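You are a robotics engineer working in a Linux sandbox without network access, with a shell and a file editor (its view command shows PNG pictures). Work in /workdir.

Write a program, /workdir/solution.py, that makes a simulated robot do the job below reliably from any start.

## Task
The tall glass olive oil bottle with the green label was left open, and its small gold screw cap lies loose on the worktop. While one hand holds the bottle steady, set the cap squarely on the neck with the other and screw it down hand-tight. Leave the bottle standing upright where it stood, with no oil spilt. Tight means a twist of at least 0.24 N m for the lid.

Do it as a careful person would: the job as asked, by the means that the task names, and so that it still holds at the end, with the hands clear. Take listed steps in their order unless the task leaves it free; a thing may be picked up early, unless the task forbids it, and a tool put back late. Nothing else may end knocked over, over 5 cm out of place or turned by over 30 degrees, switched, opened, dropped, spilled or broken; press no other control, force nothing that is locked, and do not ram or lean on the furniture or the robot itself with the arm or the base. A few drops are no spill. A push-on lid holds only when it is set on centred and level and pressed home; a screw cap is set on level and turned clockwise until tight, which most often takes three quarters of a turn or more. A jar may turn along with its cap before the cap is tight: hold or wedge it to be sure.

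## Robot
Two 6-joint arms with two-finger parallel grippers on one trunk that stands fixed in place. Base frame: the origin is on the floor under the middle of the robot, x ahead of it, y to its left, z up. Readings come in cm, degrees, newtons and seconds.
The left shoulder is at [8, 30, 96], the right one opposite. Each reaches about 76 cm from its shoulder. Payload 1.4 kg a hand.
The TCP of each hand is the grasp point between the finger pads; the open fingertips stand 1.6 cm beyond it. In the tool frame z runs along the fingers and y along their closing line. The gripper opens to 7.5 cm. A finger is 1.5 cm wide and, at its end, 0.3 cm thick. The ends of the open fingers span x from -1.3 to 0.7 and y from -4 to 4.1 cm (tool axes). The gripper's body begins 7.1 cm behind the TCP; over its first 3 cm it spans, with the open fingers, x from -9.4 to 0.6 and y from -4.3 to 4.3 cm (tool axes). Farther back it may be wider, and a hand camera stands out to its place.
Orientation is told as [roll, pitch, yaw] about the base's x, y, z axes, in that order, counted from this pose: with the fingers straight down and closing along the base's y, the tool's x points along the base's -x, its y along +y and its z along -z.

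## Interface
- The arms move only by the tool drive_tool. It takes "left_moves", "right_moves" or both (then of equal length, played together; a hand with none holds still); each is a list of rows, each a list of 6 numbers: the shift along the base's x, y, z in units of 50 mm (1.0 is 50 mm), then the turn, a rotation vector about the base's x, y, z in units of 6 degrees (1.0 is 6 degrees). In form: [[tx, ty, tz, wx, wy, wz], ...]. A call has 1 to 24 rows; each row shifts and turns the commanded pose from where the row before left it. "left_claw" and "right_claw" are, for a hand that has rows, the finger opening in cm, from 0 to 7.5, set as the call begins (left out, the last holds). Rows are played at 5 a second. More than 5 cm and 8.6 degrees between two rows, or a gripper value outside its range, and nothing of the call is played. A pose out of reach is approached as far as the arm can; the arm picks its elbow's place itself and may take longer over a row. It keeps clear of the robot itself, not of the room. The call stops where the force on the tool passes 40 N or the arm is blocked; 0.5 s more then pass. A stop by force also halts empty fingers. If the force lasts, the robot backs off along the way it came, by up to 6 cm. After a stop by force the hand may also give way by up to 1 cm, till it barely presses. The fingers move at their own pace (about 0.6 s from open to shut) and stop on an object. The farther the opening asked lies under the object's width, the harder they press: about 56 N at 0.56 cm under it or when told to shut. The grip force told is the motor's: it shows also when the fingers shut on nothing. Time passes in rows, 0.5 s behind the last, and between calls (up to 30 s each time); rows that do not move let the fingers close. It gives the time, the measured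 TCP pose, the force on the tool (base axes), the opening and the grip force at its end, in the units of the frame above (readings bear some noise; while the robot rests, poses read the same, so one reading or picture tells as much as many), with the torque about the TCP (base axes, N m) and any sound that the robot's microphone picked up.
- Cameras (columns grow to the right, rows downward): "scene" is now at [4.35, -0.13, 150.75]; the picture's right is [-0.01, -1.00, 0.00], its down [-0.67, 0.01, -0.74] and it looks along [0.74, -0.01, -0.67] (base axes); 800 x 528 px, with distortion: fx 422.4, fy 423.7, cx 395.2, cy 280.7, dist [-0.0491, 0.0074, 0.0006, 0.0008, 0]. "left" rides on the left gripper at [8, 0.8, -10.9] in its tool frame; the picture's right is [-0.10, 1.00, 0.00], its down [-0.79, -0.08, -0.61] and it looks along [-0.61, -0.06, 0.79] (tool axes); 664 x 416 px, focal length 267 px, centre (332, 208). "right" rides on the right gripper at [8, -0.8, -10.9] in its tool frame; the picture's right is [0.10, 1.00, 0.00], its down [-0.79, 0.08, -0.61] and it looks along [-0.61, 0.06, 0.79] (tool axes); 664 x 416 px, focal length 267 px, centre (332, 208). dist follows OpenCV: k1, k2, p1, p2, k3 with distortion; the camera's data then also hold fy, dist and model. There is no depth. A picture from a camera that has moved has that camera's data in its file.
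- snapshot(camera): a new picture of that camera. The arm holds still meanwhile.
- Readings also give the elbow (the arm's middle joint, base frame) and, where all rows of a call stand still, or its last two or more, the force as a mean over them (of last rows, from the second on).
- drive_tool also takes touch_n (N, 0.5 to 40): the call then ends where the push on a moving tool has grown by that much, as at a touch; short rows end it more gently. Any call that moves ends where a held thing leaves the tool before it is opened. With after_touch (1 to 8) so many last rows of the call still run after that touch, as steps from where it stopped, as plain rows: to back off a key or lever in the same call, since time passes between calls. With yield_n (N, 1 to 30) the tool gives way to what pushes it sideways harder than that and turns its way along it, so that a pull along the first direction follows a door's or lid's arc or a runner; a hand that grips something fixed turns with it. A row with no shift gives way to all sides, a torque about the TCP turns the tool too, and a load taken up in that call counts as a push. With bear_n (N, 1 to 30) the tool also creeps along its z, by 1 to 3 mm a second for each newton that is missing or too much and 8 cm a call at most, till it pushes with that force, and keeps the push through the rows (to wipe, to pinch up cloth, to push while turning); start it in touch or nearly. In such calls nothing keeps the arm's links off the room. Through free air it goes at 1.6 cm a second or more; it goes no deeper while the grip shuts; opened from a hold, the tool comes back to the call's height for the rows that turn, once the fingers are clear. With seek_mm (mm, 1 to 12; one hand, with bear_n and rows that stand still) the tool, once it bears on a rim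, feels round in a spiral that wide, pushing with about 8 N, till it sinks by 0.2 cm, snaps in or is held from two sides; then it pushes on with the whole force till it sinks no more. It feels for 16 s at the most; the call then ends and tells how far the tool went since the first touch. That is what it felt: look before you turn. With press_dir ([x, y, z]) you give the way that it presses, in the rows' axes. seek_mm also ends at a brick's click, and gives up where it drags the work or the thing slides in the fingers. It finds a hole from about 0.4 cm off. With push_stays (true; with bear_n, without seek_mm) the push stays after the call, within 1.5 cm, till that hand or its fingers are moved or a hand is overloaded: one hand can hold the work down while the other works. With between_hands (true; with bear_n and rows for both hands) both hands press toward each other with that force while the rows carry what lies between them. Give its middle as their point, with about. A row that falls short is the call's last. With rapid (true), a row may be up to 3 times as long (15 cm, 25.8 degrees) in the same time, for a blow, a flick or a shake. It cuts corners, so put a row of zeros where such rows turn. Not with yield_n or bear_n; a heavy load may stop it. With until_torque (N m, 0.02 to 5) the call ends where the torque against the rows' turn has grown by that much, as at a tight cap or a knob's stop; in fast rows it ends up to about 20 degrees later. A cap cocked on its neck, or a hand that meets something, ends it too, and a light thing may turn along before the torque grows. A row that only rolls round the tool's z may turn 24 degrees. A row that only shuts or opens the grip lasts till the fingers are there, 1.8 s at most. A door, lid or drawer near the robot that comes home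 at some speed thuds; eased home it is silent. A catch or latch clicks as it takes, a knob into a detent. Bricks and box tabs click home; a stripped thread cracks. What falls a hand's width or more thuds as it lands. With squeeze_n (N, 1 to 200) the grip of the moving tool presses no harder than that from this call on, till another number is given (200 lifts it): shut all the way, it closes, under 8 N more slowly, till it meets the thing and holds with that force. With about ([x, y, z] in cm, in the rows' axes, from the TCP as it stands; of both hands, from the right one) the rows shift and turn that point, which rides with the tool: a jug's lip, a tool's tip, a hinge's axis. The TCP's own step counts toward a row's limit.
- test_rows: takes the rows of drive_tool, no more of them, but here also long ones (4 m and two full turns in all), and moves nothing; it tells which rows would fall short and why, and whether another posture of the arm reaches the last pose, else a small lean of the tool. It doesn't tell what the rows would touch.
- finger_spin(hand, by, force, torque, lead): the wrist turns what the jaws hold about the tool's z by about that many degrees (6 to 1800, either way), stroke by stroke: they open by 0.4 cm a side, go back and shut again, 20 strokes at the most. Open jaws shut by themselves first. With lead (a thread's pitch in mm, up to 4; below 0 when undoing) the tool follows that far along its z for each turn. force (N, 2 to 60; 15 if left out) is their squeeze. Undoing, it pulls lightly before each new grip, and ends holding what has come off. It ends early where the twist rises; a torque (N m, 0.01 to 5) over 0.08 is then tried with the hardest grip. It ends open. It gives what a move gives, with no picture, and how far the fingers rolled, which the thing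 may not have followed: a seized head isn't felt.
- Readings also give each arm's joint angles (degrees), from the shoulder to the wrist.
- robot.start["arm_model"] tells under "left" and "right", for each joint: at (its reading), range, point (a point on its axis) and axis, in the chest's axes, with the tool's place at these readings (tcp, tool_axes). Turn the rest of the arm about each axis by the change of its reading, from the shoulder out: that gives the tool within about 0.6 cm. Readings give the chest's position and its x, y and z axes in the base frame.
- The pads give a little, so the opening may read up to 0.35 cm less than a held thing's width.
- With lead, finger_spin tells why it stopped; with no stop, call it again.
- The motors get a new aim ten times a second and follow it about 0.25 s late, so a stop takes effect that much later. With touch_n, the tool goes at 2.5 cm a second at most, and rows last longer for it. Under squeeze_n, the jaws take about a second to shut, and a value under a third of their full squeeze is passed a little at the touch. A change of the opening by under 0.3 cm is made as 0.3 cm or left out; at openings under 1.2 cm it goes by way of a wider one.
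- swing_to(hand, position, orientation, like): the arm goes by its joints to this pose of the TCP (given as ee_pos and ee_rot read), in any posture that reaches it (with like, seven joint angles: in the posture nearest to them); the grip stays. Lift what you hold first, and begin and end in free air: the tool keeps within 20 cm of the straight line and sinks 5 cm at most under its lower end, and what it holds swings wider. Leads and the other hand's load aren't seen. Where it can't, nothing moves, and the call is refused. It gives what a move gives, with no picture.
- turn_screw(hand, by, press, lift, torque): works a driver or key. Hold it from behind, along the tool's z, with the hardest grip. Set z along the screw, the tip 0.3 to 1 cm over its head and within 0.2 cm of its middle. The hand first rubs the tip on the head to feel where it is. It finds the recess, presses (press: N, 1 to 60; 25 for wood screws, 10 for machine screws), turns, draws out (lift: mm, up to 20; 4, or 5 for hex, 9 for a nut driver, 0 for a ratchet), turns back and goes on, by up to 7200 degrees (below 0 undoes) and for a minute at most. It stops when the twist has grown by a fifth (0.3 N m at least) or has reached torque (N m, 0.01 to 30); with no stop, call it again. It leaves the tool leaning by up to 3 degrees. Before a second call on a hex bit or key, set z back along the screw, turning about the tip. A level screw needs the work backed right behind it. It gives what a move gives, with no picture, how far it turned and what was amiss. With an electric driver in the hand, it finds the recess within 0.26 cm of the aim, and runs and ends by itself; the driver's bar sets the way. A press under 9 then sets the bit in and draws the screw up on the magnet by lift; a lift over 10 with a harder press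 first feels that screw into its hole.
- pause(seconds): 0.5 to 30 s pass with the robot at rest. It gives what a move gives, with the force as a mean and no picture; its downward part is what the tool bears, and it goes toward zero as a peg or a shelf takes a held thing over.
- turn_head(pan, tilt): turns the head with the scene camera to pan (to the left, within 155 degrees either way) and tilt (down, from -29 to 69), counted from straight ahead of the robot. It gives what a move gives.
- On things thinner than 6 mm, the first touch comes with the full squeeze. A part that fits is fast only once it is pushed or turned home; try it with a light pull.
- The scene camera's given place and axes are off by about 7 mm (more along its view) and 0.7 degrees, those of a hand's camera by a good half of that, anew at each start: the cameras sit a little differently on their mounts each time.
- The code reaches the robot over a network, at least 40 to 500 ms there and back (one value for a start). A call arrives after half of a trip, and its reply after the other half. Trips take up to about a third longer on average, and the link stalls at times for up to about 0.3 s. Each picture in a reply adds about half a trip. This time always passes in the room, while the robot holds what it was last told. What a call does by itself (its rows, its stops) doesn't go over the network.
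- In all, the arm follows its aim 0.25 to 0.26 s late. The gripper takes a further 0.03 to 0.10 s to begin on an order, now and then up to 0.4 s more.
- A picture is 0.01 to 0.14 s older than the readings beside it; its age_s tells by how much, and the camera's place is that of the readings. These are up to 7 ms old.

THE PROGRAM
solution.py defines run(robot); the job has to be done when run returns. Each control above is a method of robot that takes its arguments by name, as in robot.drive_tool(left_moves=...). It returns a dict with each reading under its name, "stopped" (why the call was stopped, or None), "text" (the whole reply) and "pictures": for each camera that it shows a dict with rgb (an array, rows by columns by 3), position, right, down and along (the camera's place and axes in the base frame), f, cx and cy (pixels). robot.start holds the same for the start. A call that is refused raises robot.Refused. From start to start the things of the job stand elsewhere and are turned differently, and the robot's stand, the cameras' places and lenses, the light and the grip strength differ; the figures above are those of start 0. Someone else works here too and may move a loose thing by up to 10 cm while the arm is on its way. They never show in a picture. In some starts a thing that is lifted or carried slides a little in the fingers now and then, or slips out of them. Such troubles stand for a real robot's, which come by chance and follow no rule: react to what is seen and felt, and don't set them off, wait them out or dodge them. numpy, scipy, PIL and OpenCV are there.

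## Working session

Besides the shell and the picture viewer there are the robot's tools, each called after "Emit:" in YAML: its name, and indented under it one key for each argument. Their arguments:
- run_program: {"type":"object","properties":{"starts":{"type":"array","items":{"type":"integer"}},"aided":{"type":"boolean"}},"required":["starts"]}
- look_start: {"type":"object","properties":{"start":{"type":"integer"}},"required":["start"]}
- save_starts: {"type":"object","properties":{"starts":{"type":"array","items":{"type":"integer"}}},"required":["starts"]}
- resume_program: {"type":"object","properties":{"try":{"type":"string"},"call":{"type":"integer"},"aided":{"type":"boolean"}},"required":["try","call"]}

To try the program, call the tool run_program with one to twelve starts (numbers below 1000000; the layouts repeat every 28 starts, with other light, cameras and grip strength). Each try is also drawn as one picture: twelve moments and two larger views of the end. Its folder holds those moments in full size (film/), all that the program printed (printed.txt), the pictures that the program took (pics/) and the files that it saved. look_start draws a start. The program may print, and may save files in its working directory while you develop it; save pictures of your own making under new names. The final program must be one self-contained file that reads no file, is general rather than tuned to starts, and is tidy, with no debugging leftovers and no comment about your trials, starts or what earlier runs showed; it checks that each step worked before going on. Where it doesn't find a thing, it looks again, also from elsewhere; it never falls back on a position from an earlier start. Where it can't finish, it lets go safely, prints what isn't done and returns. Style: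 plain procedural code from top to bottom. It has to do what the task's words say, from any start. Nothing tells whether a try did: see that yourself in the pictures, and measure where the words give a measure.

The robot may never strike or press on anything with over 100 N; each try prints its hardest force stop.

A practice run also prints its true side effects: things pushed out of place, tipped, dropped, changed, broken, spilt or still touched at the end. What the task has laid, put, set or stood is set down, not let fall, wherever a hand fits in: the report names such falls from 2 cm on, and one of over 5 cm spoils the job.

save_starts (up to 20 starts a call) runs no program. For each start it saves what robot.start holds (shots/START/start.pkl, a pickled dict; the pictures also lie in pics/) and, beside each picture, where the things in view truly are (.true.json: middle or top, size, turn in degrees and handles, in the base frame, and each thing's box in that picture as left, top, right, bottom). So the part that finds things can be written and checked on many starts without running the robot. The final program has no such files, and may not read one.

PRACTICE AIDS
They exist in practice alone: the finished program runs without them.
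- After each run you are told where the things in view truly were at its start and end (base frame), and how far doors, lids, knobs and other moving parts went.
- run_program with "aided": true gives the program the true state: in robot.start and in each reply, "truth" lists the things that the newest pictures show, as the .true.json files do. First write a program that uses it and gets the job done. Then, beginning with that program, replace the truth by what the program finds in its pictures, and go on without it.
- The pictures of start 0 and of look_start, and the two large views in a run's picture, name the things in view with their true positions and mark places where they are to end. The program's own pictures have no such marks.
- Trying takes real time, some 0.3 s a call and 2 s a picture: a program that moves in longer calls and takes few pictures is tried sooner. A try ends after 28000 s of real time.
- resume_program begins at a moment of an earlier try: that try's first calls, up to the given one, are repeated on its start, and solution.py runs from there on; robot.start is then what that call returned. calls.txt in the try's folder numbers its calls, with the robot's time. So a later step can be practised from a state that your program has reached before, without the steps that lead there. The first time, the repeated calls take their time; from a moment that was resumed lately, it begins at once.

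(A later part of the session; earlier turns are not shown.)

View /tmp/m24.png

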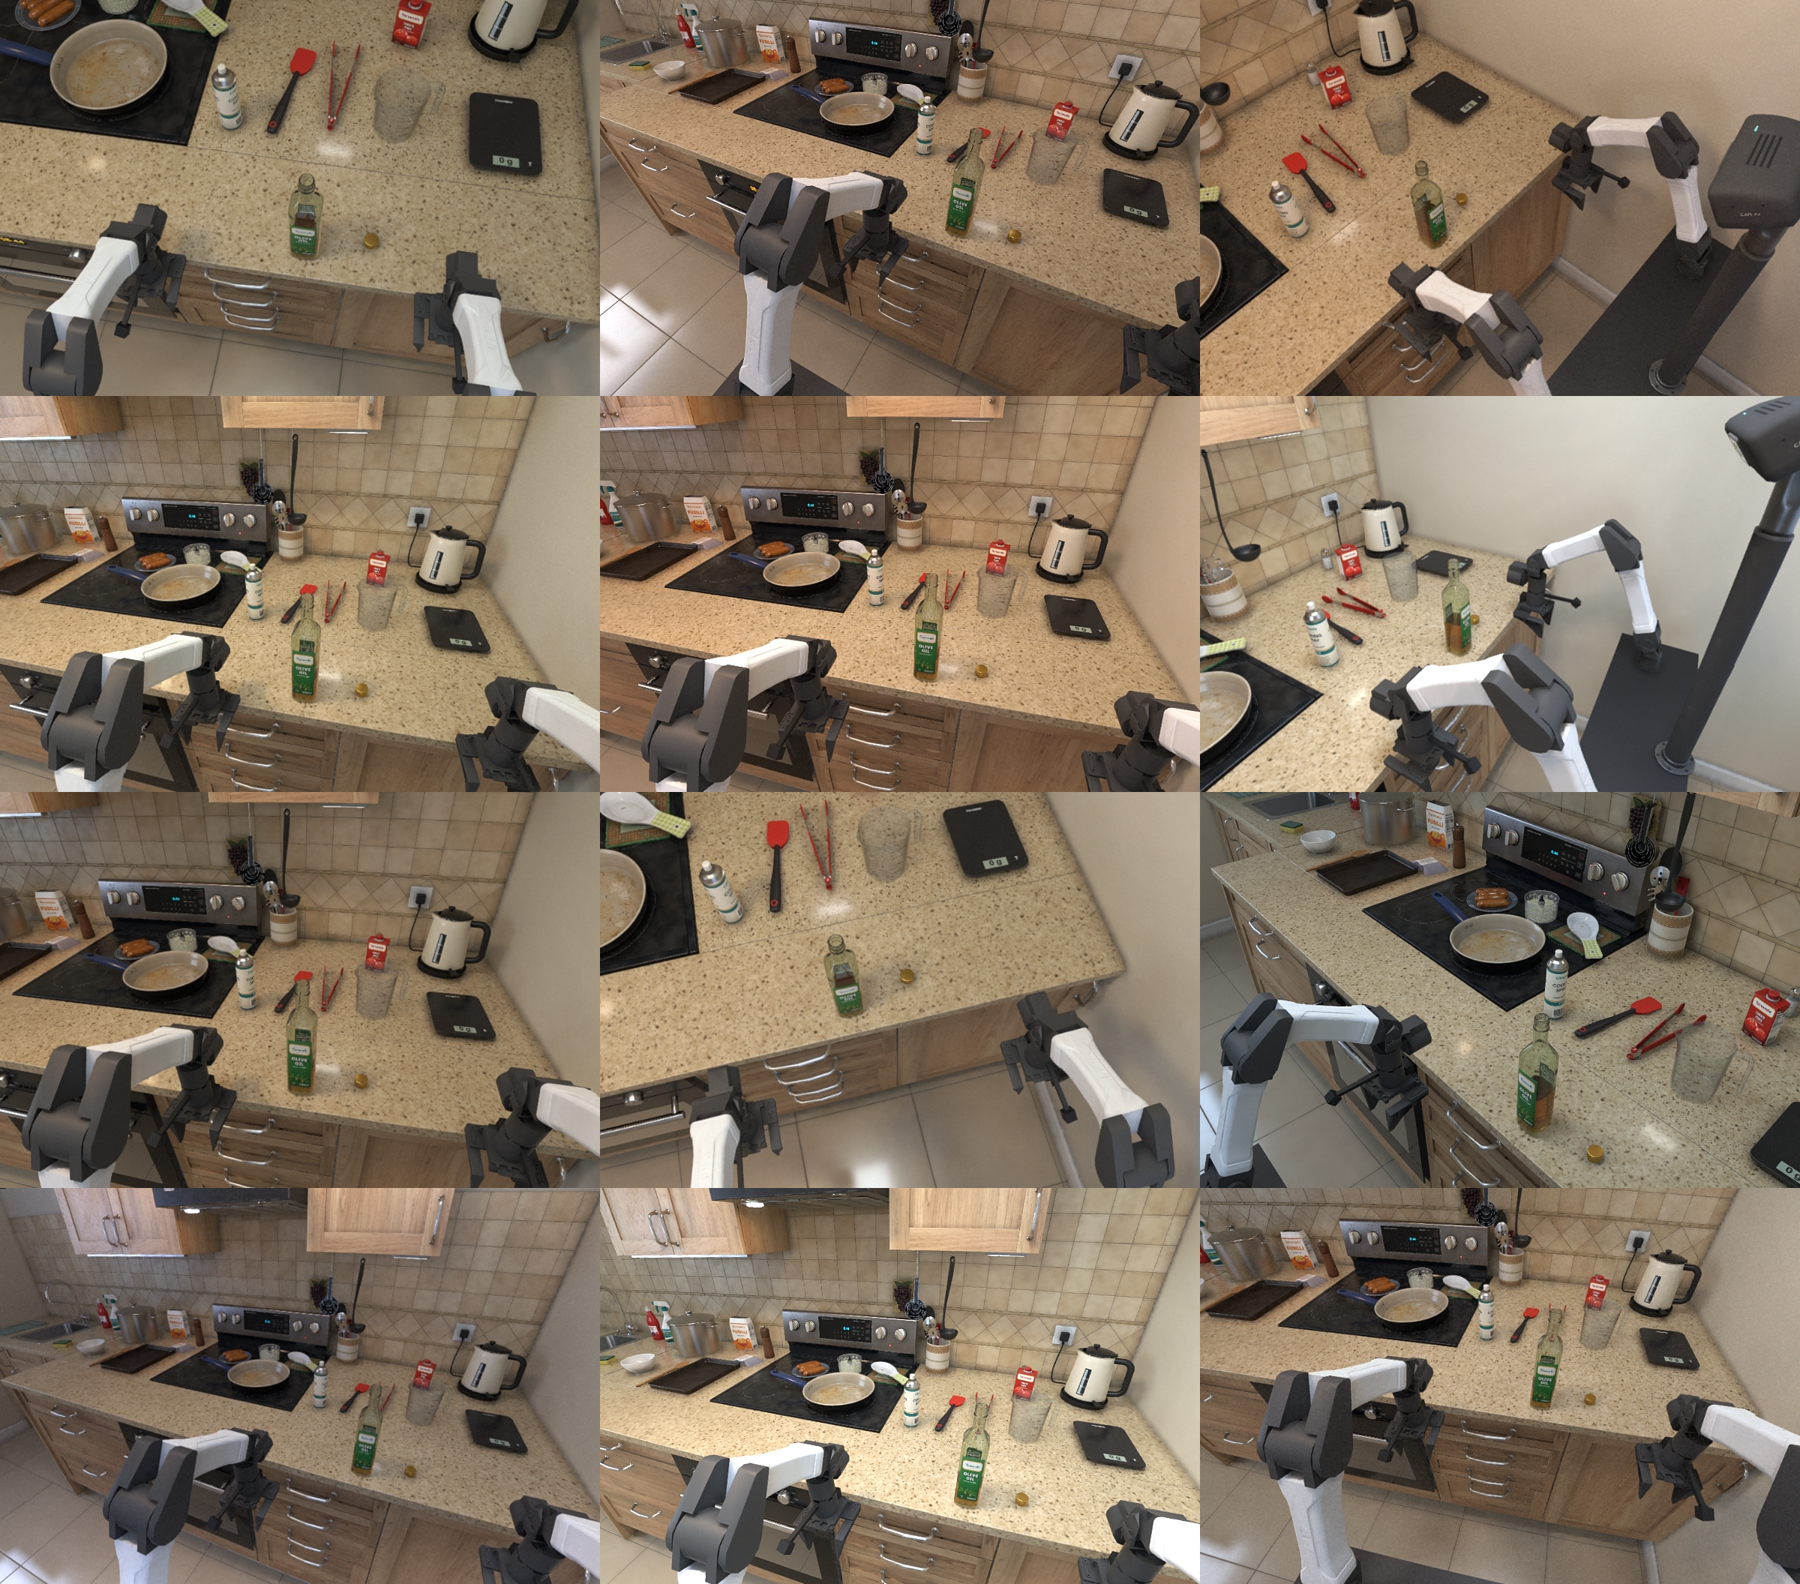

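```bash
mkdir -p /workdir/dev; cd /workdir/dev; cat > kin.py <<'E'
import numpy as np, pickle
from scipy.spatial.transform import Rotation as Rot
from scipy.optimize import least_squares
R0=np.diag([-1.,1,-1])
def hand(yaw,tilt,roll=0):
    return Rot.from_euler('z',yaw,degrees=True).as_matrix()@Rot.from_euler('y',tilt-90,degrees=True).as_matrix()@R0@Rot.from_euler('z',roll,degrees=True).as_matrix()
S=pickle.load(open('/workdir/shots/0/start.pkl','rb'))
def fk(side,q,S=S):
    m=S['arm_model'][side]
    R=np.eye(3);t=np.zeros(3);pts=[]
    for i in range(7):
        a=np.array(m['axis'][i]);p=np.array(m['point'][i])
        pts.append(R@p+t+[0,0,96])
        if not a.any(): continue
        Ri=Rot.from_rotvec(a/np.linalg.norm(a)*np.radians(q[i]-m['at'][i])).as_matrix()
        t=t+R@(p-Ri@p);R=R@Ri
    return R@np.array(m['tcp'])+t+[0,0,96],R@np.array(m['tool_axes']).T,pts
def ik(side,p,R):
    m=S['arm_model'][side];idx=[0,1,3,4,5,6]
    lo=np.array(m['range'])[idx,0];hi=np.array(m['range'])[idx,1];lo[2]=14
    def f(x):
        q=np.zeros(7);q[idx]=x
        P,RR,_=fk(side,q)
        return np.r_[P-p,Rot.from_matrix(RR@R.T).as_rotvec()*30]
    r=least_squares(f,[15,40,60,0,90,0],bounds=(lo,hi))
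    return r.x,np.linalg.norm(r.fun)
def stretch(side,p,R):
    s=1 if side=='left' else -1
    w5=np.array(p)-16.75*R[:,2]-4.4*R[:,0]
    d=w5[:2]-[6,30*s];u=np.r_[d/np.linalg.norm(d),0]
    z=R[:,2];n=np.cross([0,0,1],u)
    zp=z-(z@n)*n;zp/=np.linalg.norm(zp)
    w4=w5-7.32*zp
    return np.linalg.norm(w4-np.r_[[6,30*s],96]-2*u)
E
python3 -c "
from kin import *
np.set_printoptions(suppress=True,precision=1,linewidth=200)
print(hand(0,90),hand(0,0))
for side,p,y,t in [('left',(62,5,120),-24,0),('left',(62,5,120),0,0),('right',(67,10,100),10,0)]:
    print(ik(side,np.array(p,float),hand(y,t)),stretch(side,p,hand(y,t)))
L=[(67,0),(67,5),(67,10),(62,0),(62,5),(62,10),(62,15),(57,0),(57,10),(52,10)]
for b in L:
    az=np.degrees(np.arctan2(b[1]-30,b[0]-6))
    print(b,'az',round(az),'place stretch tilt -10,-5,0,5,10,20:',np.array([stretch('left',(b[0],b[1],122),hand(az,t)) for t in (-10,-5,0,5,10,20)]),
      'stroke+-25 tilt -10,-5,0',np.array([stretch('left',(b[0],b[1],120),hand(az+25,t)) for t in (-10,-5,0)]),
      'hold yaw 0,8,15',np.array([stretch('right',(b[0]-.5,b[1],101),hand(y,0)) for y in (0,8,15)]))
for b in L:
    c=(b[0]+3,b[1]-14,93)
    for side,s in (('left',1),('right',-1)):
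        az=np.degrees(np.arctan2(c[1]-30*s,c[0]-6))
        print(c,side,round(az),np.array([stretch(side,c,hand(az,t)) for t in (0,10,20,30,40,50,60,70)]))
"

```

```text
[[-1.  0.  0.]
 [ 0.  1.  0.]
 [ 0.  0. -1.]] [[-0.  0.  1.]
 [ 0.  1.  0.]
 [-1.  0. -0.]]
(array([24.1, 23.3, 71.1, -4.3, 90.1,  0. ]), np.float64(6.263633500204931e-10)) 45.27268855388618
(array([ 32.4,  28.4,  63.5,  -1.9, 122.4,   0. ]), np.float64(1.8384326936544126e-12)) 46.81411357007905
(array([ 39.8,  63.5,  47.9, -21.4, 119.8,  -0. ]), np.float64(2.3733268823784633e-11)) 49.334982780679724
(67, 0) az -26 place stretch tilt -10,-5,0,5,10,20: [49.1 50.3 51.8 53.4 55.2 59. ] stroke+-25 tilt -10,-5,0 [49.8 51.  52.3] hold yaw 0,8,15 [44.7 43.6 42.9]
(67, 5) az -22 place stretch tilt -10,-5,0,5,10,20: [47.3 48.6 50.1 51.8 53.6 57.5] stroke+-25 tilt -10,-5,0 [48.  49.2 50.6] hold yaw 0,8,15 [47.6 46.4 45.6]
(67, 10) az -18 place stretch tilt -10,-5,0,5,10,20: [45.9 47.2 48.8 50.4 52.3 56.2] stroke+-25 tilt -10,-5,0 [46.5 47.8 49.2] hold yaw 0,8,15 [50.8 49.4 48.5]
(62, 0) az -28 place stretch tilt -10,-5,0,5,10,20: [45.4 46.7 48.2 49.9 51.8 55.7] stroke+-25 tilt -10,-5,0 [46.  47.2 48.7] hold yaw 0,8,15 [40.8 39.6 38.8]
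(62, 5) az -24 place stretch tilt -10,-5,0,5,10,20: [43.6 45.  46.6 48.3 50.2 54.2] stroke+-25 tilt -10,-5,0 [44.1 45.4 46.9] hold yaw 0,8,15 [43.9 42.5 41.6]
(62, 10) az -20 place stretch tilt -10,-5,0,5,10,20: [42.1 43.5 45.2 46.9 48.8 52.9] stroke+-25 tilt -10,-5,0 [42.6 43.9 45.5] hold yaw 0,8,15 [47.3 45.8 44.8]
(62, 15) az -15 place stretch tilt -10,-5,0,5,10,20: [40.9 42.4 44.1 45.9 47.8 51.8] stroke+-25 tilt -10,-5,0 [41.4 42.8 44.3] hold yaw 0,8,15 [50.9 49.3 48.2]
(57, 0) az -30 place stretch tilt -10,-5,0,5,10,20: [41.9 43.3 44.9 46.7 48.6 52.7] stroke+-25 tilt -10,-5,0 [42.4 43.7 45.3] hold yaw 0,8,15 [37.  35.7 34.8]
(57, 10) az -21 place stretch tilt -10,-5,0,5,10,20: [38.5 40.1 41.8 43.7 45.6 49.7] stroke+-25 tilt -10,-5,0 [38.9 40.3 42. ] hold yaw 0,8,15 [44.  42.4 41.3]
(52, 10) az -23 place stretch tilt -10,-5,0,5,10,20: [35.3 37.  38.8 40.7 42.7 46.9] stroke+-25 tilt -10,-5,0 [35.4 37.  38.8] hold yaw 0,8,15 [41.  39.3 38. ]
(70, -14, 93) left -35 [51.6 53.  55.4 58.4 62.1 66.1 70.4 74.6]
(70, -14, 93) right 14 [39.9 41.4 43.9 47.1 50.9 55.  59.2 63.5]
(70, -9, 93) left -31 [48.9 50.3 52.7 55.8 59.5 63.5 67.8 72. ]
(70, -9, 93) right 18 [41.3 42.8 45.2 48.4 52.2 56.3 60.5 64.8]
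(70, -4, 93) left -28 [46.4 47.8 50.2 53.4 57.1 61.2 65.4 69.7]
(70, -4, 93) right 22 [43.  44.5 46.9 50.1 53.9 57.9 62.2 66.4]
(65, -14, 93) left -37 [47.6 49.  51.3 54.5 58.2 62.2 66.5 70.7]
(65, -14, 93) right 15 [35.1 36.6 39.2 42.5 46.3 50.5 54.7 58.9]
(65, -9, 93) left -33 [44.7 46.1 48.5 51.7 55.4 59.5 63.7 68. ]
(65, -9, 93) right 20 [36.6 38.1 40.6 43.9 47.7 51.8 56.1 60.3]
(65, -4, 93) left -30 [42.  43.5 45.9 49.2 52.9 57.  61.2 65.5]
(65, -4, 93) right 24 [38.4 39.9 42.4 45.7 49.5 53.6 57.8 62.1]
(65, 1, 93) left -26 [39.7 41.2 43.6 46.9 50.7 54.8 59.  63.3]
(65, 1, 93) right 28 [40.6 42.1 44.5 47.8 51.5 55.6 59.9 64.1]
(60, -14, 93) left -39 [43.6 45.1 47.5 50.7 54.4 58.5 62.7 67. ]
(60, -14, 93) right 17 [30.3 31.9 34.5 37.9 41.8 46.  50.3 54.5]
(60, -4, 93) left -32 [37.8 39.3 41.8 45.  48.8 53.  57.2 61.5]
(60, -4, 93) right 26 [33.9 35.4 38.  41.3 45.2 49.3 53.6 57.8]
(55, -4, 93) left -35 [33.6 35.1 37.7 41.1 44.9 49.1 53.3 57.6]
(55, -4, 93) right 28 [29.4 31.  33.7 37.1 41.  45.2 49.5 53.7]
```

```bash
cd /workdir/dev; cat > cam.py <<'E'
import numpy as np, cv2, json, pickle
def load(path):
    d=json.load(open(path.replace('.png','.json')))
    for k in ('position','right','down','along'): d[k]=np.array(d[k],float)
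    d['rgb']=cv2.imread(path)[:,:,::-1].copy()
    return d
def Kd(p):
    return np.array([[p['f'],0,p['cx']],[0,p.get('fy',p['f']),p['cy']],[0,0,1.]]),np.array(p.get('dist',[0]*5),float)
def proj(p,X):
    X=np.atleast_2d(np.array(X,float))
    A=np.array([p['right'],p['down'],p['along']]);c=(X-p['position'])@A.T
    K,d=Kd(p)
    return cv2.projectPoints(c,np.zeros(3),np.zeros(3),K,d)[0][:,0]
def ray(p,uv):
    K,d=Kd(p);n=cv2.undistortPoints(np.array(uv,float).reshape(-1,1,2),K,d)[:,0]
    A=np.array([p['right'],p['down'],p['along']])
    return np.c_[n,np.ones(len(n))]@A
def onz(p,uv,z):
    r=ray(p,uv);return p['position']+r*((z-p['position'][2])/r[:,2])[:,None]
def ortho(p,x0,x1,y0,y1,z,res):
    xs=np.arange(x1,x0,-res);ys=np.arange(y1,y0,-res)
    X,Y=np.meshgrid(xs,ys,indexing='ij')
    uv=proj(p,np.c_[X.ravel(),Y.ravel(),np.full(X.size,z)]).reshape(X.shape+(2,)).astype(np.float32)
    return cv2.remap(p['rgb'],uv[...,0],uv[...,1],cv2.INTER_CUBIC)
E
python3 -c "
from cam import *
ims=[]
for i in (6,24,0,14):
    p=load(f'/workdir/shots/{i}/pics/000_scene.png')
    t={x['name']:x for x in json.load(open(f'/workdir/shots/{i}/pics/000_scene.true.json'))['things']}
    b=t['olive oil bottle']['centre']
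    im=ortho(p,b[0]-15,b[0]+35,b[1]-45,b[1]+35,91,0.1)
    for dx in (-10,-5,0): cv2.line(im,(0,int((35-dx)*10)),(200,int((35-dx)*10)),(255,0,255),1)
    cv2.circle(im,(490,320),16,(255,0,255),1);cv2.rectangle(im,(319,319),(381,381),(255,0,255),1)
    ims.append(im)
cv2.imwrite('/tmp/o.png',np.vstack([np.hstack(ims[:2]),np.hstack(ims[2:])])[:,:,::-1])
"

```

```text
(no output)
```

View /tmp/o.png

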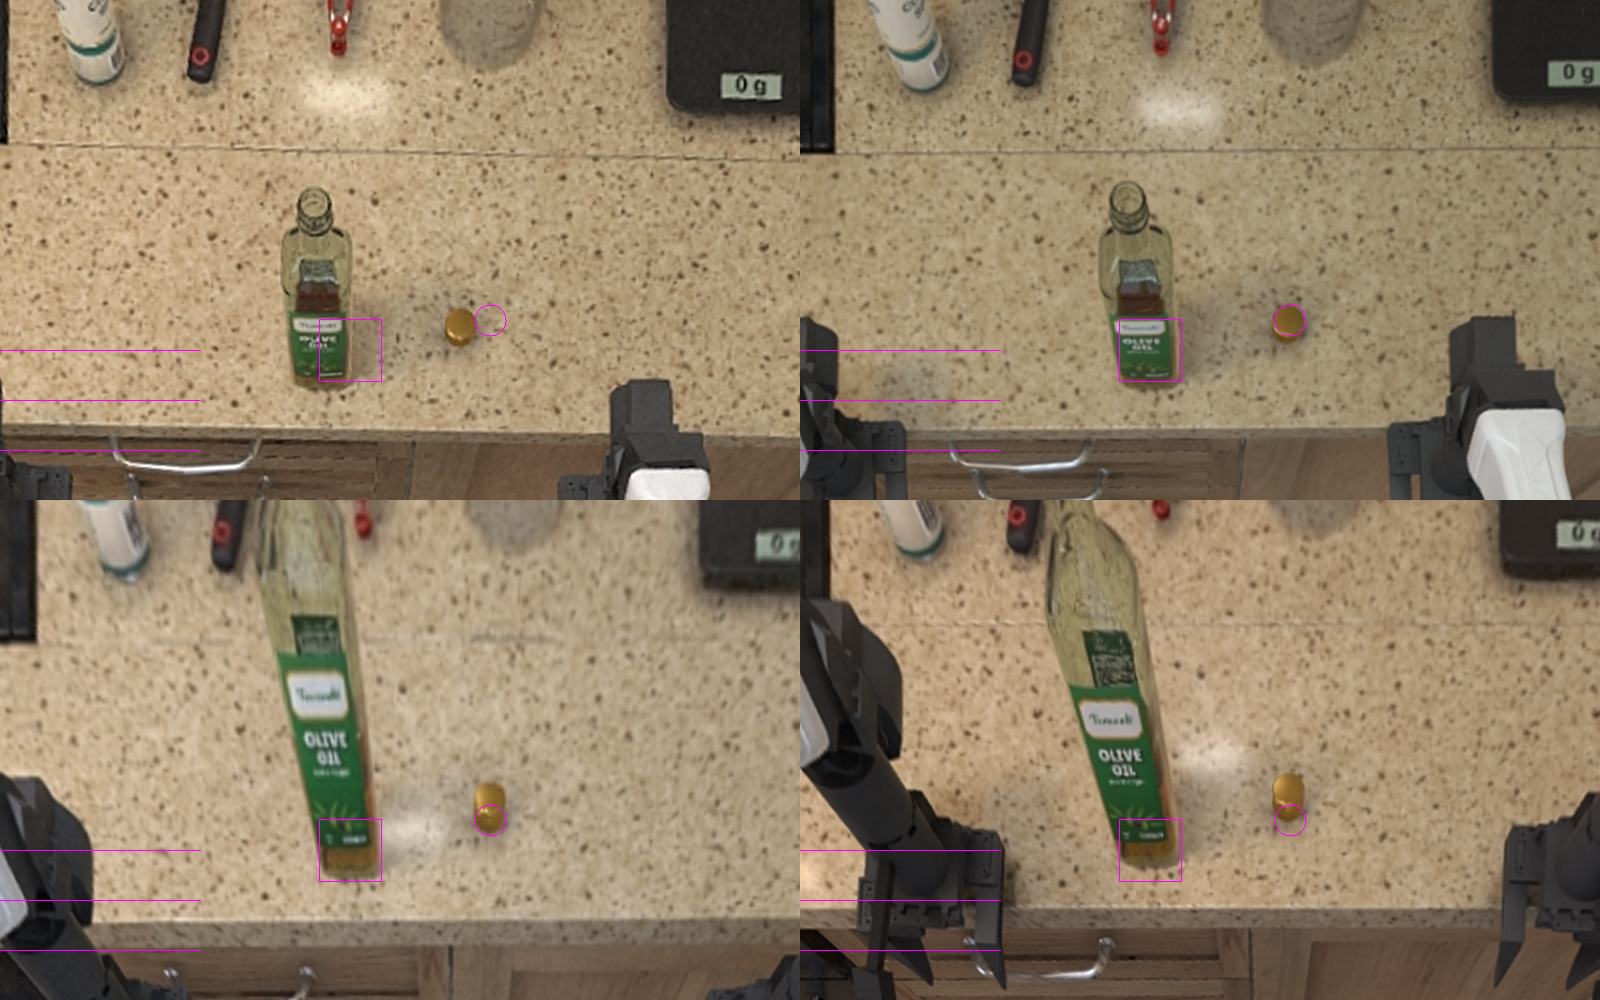

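```bash
cd /workdir; cat > dev/base.py <<'E'
import numpy as np, cv2, json
from scipy.spatial.transform import Rotation as Rot
np.set_printoptions(suppress=True,precision=2,linewidth=200)
R0=np.diag([-1.,1,-1])
def hand(yaw,tilt,roll=0):
    return Rot.from_euler('z',yaw,degrees=True).as_matrix()@Rot.from_euler('y',tilt-90,degrees=True).as_matrix()@R0@Rot.from_euler('z',roll,degrees=True).as_matrix()
def pose(r,s):
    return np.array(r[s+'_ee_pos'],float),Rot.from_euler('xyz',r[s+'_ee_rot'],degrees=True).as_matrix()@R0
def ang(R):
    z=R[:,2];yaw=np.degrees(np.arctan2(z[1],z[0]));tilt=-np.degrees(np.arcsin(z[2]))
    return np.array([yaw,tilt,Rot.from_matrix(hand(yaw,tilt).T@R).as_rotvec(degrees=True)[2]])
class A:
    def __init__(s,robot):
        s.robot=robot;s.r=robot.start;s.cmd={k:pose(robot.start,k) for k in('left','right')}
    def show(s,tag,sides):
        r=s.r
        for k in sides:
            p,R=pose(r,k)
            print(tag,k,'t',r['time'],'p',p,'a',ang(R),'err',p-s.cmd[k][0],Rot.from_matrix(R@s.cmd[k][1].T).as_rotvec(degrees=True),'F',r[k+'_ft_force'],'T',r[k+'_wrist_torque'],'w',r[k+'_grip_width'],r[k+'_finger_force'],'q',r[k+'_joint angles'],'stop',r['stopped'])
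    def go(s,tag='',step=3,n=None,still=0,**kw):
        tg={k:kw.pop(k) for k in('left','right') if k in kw}
        d={}
        for k,(p,R) in tg.items():
            p0,R0_=s.cmd[k]
            p=p0 if p is None else np.array(p,float);R=R0_ if R is None else R
            d[k]=(p-p0,Rot.from_matrix(R@R0_.T).as_rotvec(degrees=True));s.cmd[k]=(p,R)
        n=n or max(1,int(np.ceil(max(max(np.linalg.norm(a)/step,np.linalg.norm(b)/(step*2)) for a,b in d.values()))))
        for k,(a,b) in d.items(): kw[k+'_moves']=[list(np.r_[a/5,b/6]/n)]*n+[[0.]*6]*still
        s.r=s.robot.drive_tool(**kw)
        s.show(tag,tg);return s.r
    def snap(s,c):
        r=s.robot.snapshot(camera=c);return r['pictures'][c]
def truth(r):
    t=r['truth']
    if isinstance(t,dict): t=t.get('things',t)
    return {x['name']:x for x in t}
E
cat > dev/e1.py <<'E'
def run(robot):
    a=A(robot);T=truth(robot.start);print(T)
    b=np.array(T['olive oil bottle']['centre']);c=np.array(T['lid']['centre'])
    r=a.go('up',left=((38,28,105),hand(0,70)),right=((38,-28,105),hand(0,70)))
    print(r['text']);print(r.keys(),r['pictures'].keys())
    a.go('fw',left=((45,22,108),hand(-15,40)),right=((48,-18,108),hand(15,45)))
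    s=robot.snapshot(camera='left');print(s['text'],s.keys(),s.get('truth'))
    a.snap('right')
    a.go('cap',right=(c+(-10,-4,8),hand(22,45)));a.snap('right')
    a.go('cap2',right=(c+(-5,-2,4),hand(22,33)));a.snap('right')
    a.go('back',right=((48,-18,108),hand(15,0)))
    a.go('neck',left=((b[0]-12,b[1]+4,122),hand(-18,-5)));a.snap('left');a.snap('right')
    a.go('neck',left=((b[0],b[1],124),hand(-18,-5)));a.snap('left');a.snap('scene')
    a.go('neck',left=((b[0],b[1],122),hand(-18,-5)));a.snap('left')
    a.go('neck',left=((b[0],b[1],122),hand(5,-5)));a.snap('left')
    a.go('neck',left=((b[0],b[1],122),hand(-40,-5)));a.snap('left')
    a.go('neck',left=((b[0],b[1],122),hand(-18,-5)));a.snap('left')
    for d in (0.1,0.1,0.1,0.1,0.1,-0.1,-0.1,-0.1,-0.1,-0.1,-0.1):
        a.go('y',left=(a.cmd['left'][0]+(0,d,0),None))
    for d in (0.1,0.1,0.1,0.1,0.1,-0.1,-0.1,-0.1,-0.1,-0.1,-0.1):
        a.go('x',left=(a.cmd['left'][0]+(d,0,0),None))
    for d in (0.2,0.2,0.2,0.2,0.2,-0.2,-0.2,-0.2,-0.2,-0.2,-0.2):
        a.go('z',left=(a.cmd['left'][0]+(0,0,d),None))
    a.go('hold',right=((b[0]-10,b[1]-2,101),hand(8,0)));a.snap('right');a.snap('scene')
E
cat dev/base.py dev/e1.py > solution.py
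```

```text
(no output)
```

Emit:
run_program:
  starts: [0]
  aided: true

```text
start 0: the program ran to its end; ended at 53 s after 59 calls; force stops 0; side effects: none; picture: runs/003_start0/film.png
truly, at the start (base frame, cm): olive oil bottle middle [67.0, 10.0, 105.4], turned -90.0 degrees; oven temperature dial middle [60.2, 63.0, 81.8], turned to 0.0 degrees (shut 0.0, open 260.0); lid middle [70.0, -4.0, 92.0], turned -90.0 degrees; crockery cupboard door middle [64.4, -27.2, 51.4], turned to 0.0 degrees (shut 0.0, open 108.0)
truly, at the end (base frame, cm): olive oil bottle middle [67.0, 10.0, 105.4], turned -90.0 degrees; lid middle [70.0, -4.0, 92.0], turned -90.0 degrees; spray button middle [96.5, 32.5, 110.3], slid to -0.0 (shut 0.0, open 0.3); top tool unit drawer middle [84.2, 24.9, 78.6], slid to 0.0 (shut 0.0, open 47.5); cooking spray can middle [96.5, 32.5, 100.1], turned -90.0 degrees; measuring jug middle [102.0, -8.0, 98.2], turned -70.0 degrees
truly, parts that move: oven temperature dial turns from 0 (shut) to 260 (open) degrees: 0 at the start, 0 to 0 on the way, 0 at the end; crockery cupboard door turns from 0 (shut) to 108 (open) degrees: 0 at the start, 0 to 0 on the way, 0 at the end; top tool unit drawer slides from 0 (shut) to 475 (open) mm: 0 at the start, 0 to 0 on the way, 0 at the end; kitchen scale tare button slides from 0 (shut) to 2 (open) mm: -0 at the start, -0 to -0 on the way, -0 at the end; spray button slides from 0 (shut) to 3 (open) mm: -0 at the start, -0 to -0 on the way, -0 at the end
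[ 0.36 -0.02 -1.  ] [ 0.11  0.91 -0.31] F [4.8, -1.4, 1.6] T [-0.06, 0.03, -0.05] w 7.49 0.0 q [18.2, 30.8, 0.0, 61.0, -5.9, 89.9, 0.2] stop None
z left t 42.2 p [ 67.25   9.85 121.19] a [-18.29  -4.    -0.18] err [ 0.35 -0.05 -1.21] [ 0.14  1.01 -0.31] F [-0.5, -0.9, -2.8] T [-0.04, -0.05, -0.03] w 7.49 0.1 q [18.2, 30.8, 0.0, 61.0, -5.8, 89.9, 0.2] stop None
z left t 43.0 p [ 67.15   9.83 122.03] a [-18.29  -4.7   -0.18] err [ 0.25 -0.07 -0.57] [-0.08  0.34 -0.31] F [-2.1, 1.3, -2.8] T [-0.09, -0.05, -0.07] w 7.49 0.0 q [18.2, 30.8, 0.0, 59.8, -5.3, 89.9, 0.2] stop None
z left t 43.9 p [ 67.05   9.89 122.42] a [-18.29  -4.9   -0.18] err [ 0.15 -0.01 -0.38] [-0.14  0.15 -0.31] F [4.6, -1.0, 0.7] T [-0.02, 0.01, -0.04] w 7.49 0.0 q [18.2, 30.7, 0.0, 59.0, -4.6, 89.9, 0.2] stop None
z left t 44.8 p [ 66.99   9.93 122.76] a [-18.29  -4.8   -0.18] err [ 0.09  0.03 -0.24] [-0.1   0.25 -0.31] F [-10.2, 2.2, -5.6] T [-0.04, -0.08, -0.02] w 7.49 0.0 q [18.2, 30.8, 0.0, 58.2, -3.8, 89.9, 0.2] stop None
z left t 45.6 p [ 66.98   9.92 122.78] a [-18.29  -4.9   -0.18] err [ 0.08  0.02 -0.02] [-0.14  0.15 -0.31] F [5.1, -1.7, 3.1] T [0.0, 0.04, -0.06] w 7.49 0.1 q [18.2, 30.8, 0.0, 58.3, -3.9, 89.9, 0.2] stop None
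z left t 46.5 p [ 66.99   9.93 122.75] a [-18.29  -4.9   -0.17] err [0.09 0.03 0.15] [-0.13  0.15 -0.31] F [2.8, 0.0, 1.6] T [-0.01, 0.03, -0.02] w 7.49 0.2 q [18.2, 30.8, 0.0, 58.3, -3.9, 89.9, 0.2] stop None
z left t 47.4 p [ 67.03   9.87 122.42] a [-18.29  -4.8   -0.18] err [ 0.13 -0.03  0.02] [-0.1   0.25 -0.31] F [9.7, -2.6, 4.9] T [0.07, 0.14, -0.05] w 7.49 0.1 q [18.2, 30.8, 0.0, 59.0, -4.5, 89.9, 0.2] stop None
z left t 48.3 p [ 67.15   9.85 121.88] a [-18.29  -4.4   -0.17] err [ 0.25 -0.05 -0.32] [ 0.03  0.63 -0.31] F [4.7, -1.8, 1.8] T [0.03, 0.1, -0.06] w 7.49 0.0 q [18.2, 30.8, 0.0, 59.9, -5.1, 89.9, 0.2] stop None
z left t 49.1 p [ 67.19   9.79 121.38] a [-18.29  -4.2   -0.17] err [ 0.29 -0.11 -0.62] [ 0.09  0.82 -0.31] F [10.3, -2.4, 5.0] T [0.02, 0.14, -0.07] w 7.49 0.0 q [18.2, 30.7, 0.0, 60.9, -5.8, 89.9, 0.2] stop None
z left t 50.0 p [ 67.25   9.82 120.9 ] a [-18.29  -3.9   -0.17] err [ 0.35 -0.08 -0.9 ] [ 0.18  1.1  -0.31] F [5.7, -1.9, 2.1] T [0.0, 0.07, -0.05] w 7.49 0.0 q [18.2, 30.7, 0.0, 61.7, -6.4, 89.9, 0.2] stop None
hold right t 52.7 p [ 56.95   7.85 101.43] a [ 7.9  -0.37  0.93] err [-0.05 -0.15  0.43] [ 0.97 -0.24 -0.1 ] F [-7.0, -6.8, -0.3] T [0.14, -0.1, 0.06] w 7.49 0.1 q [45.9, 40.4, 0.0, 87.8, -38.6, 128.0, 0.6] stop None
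```

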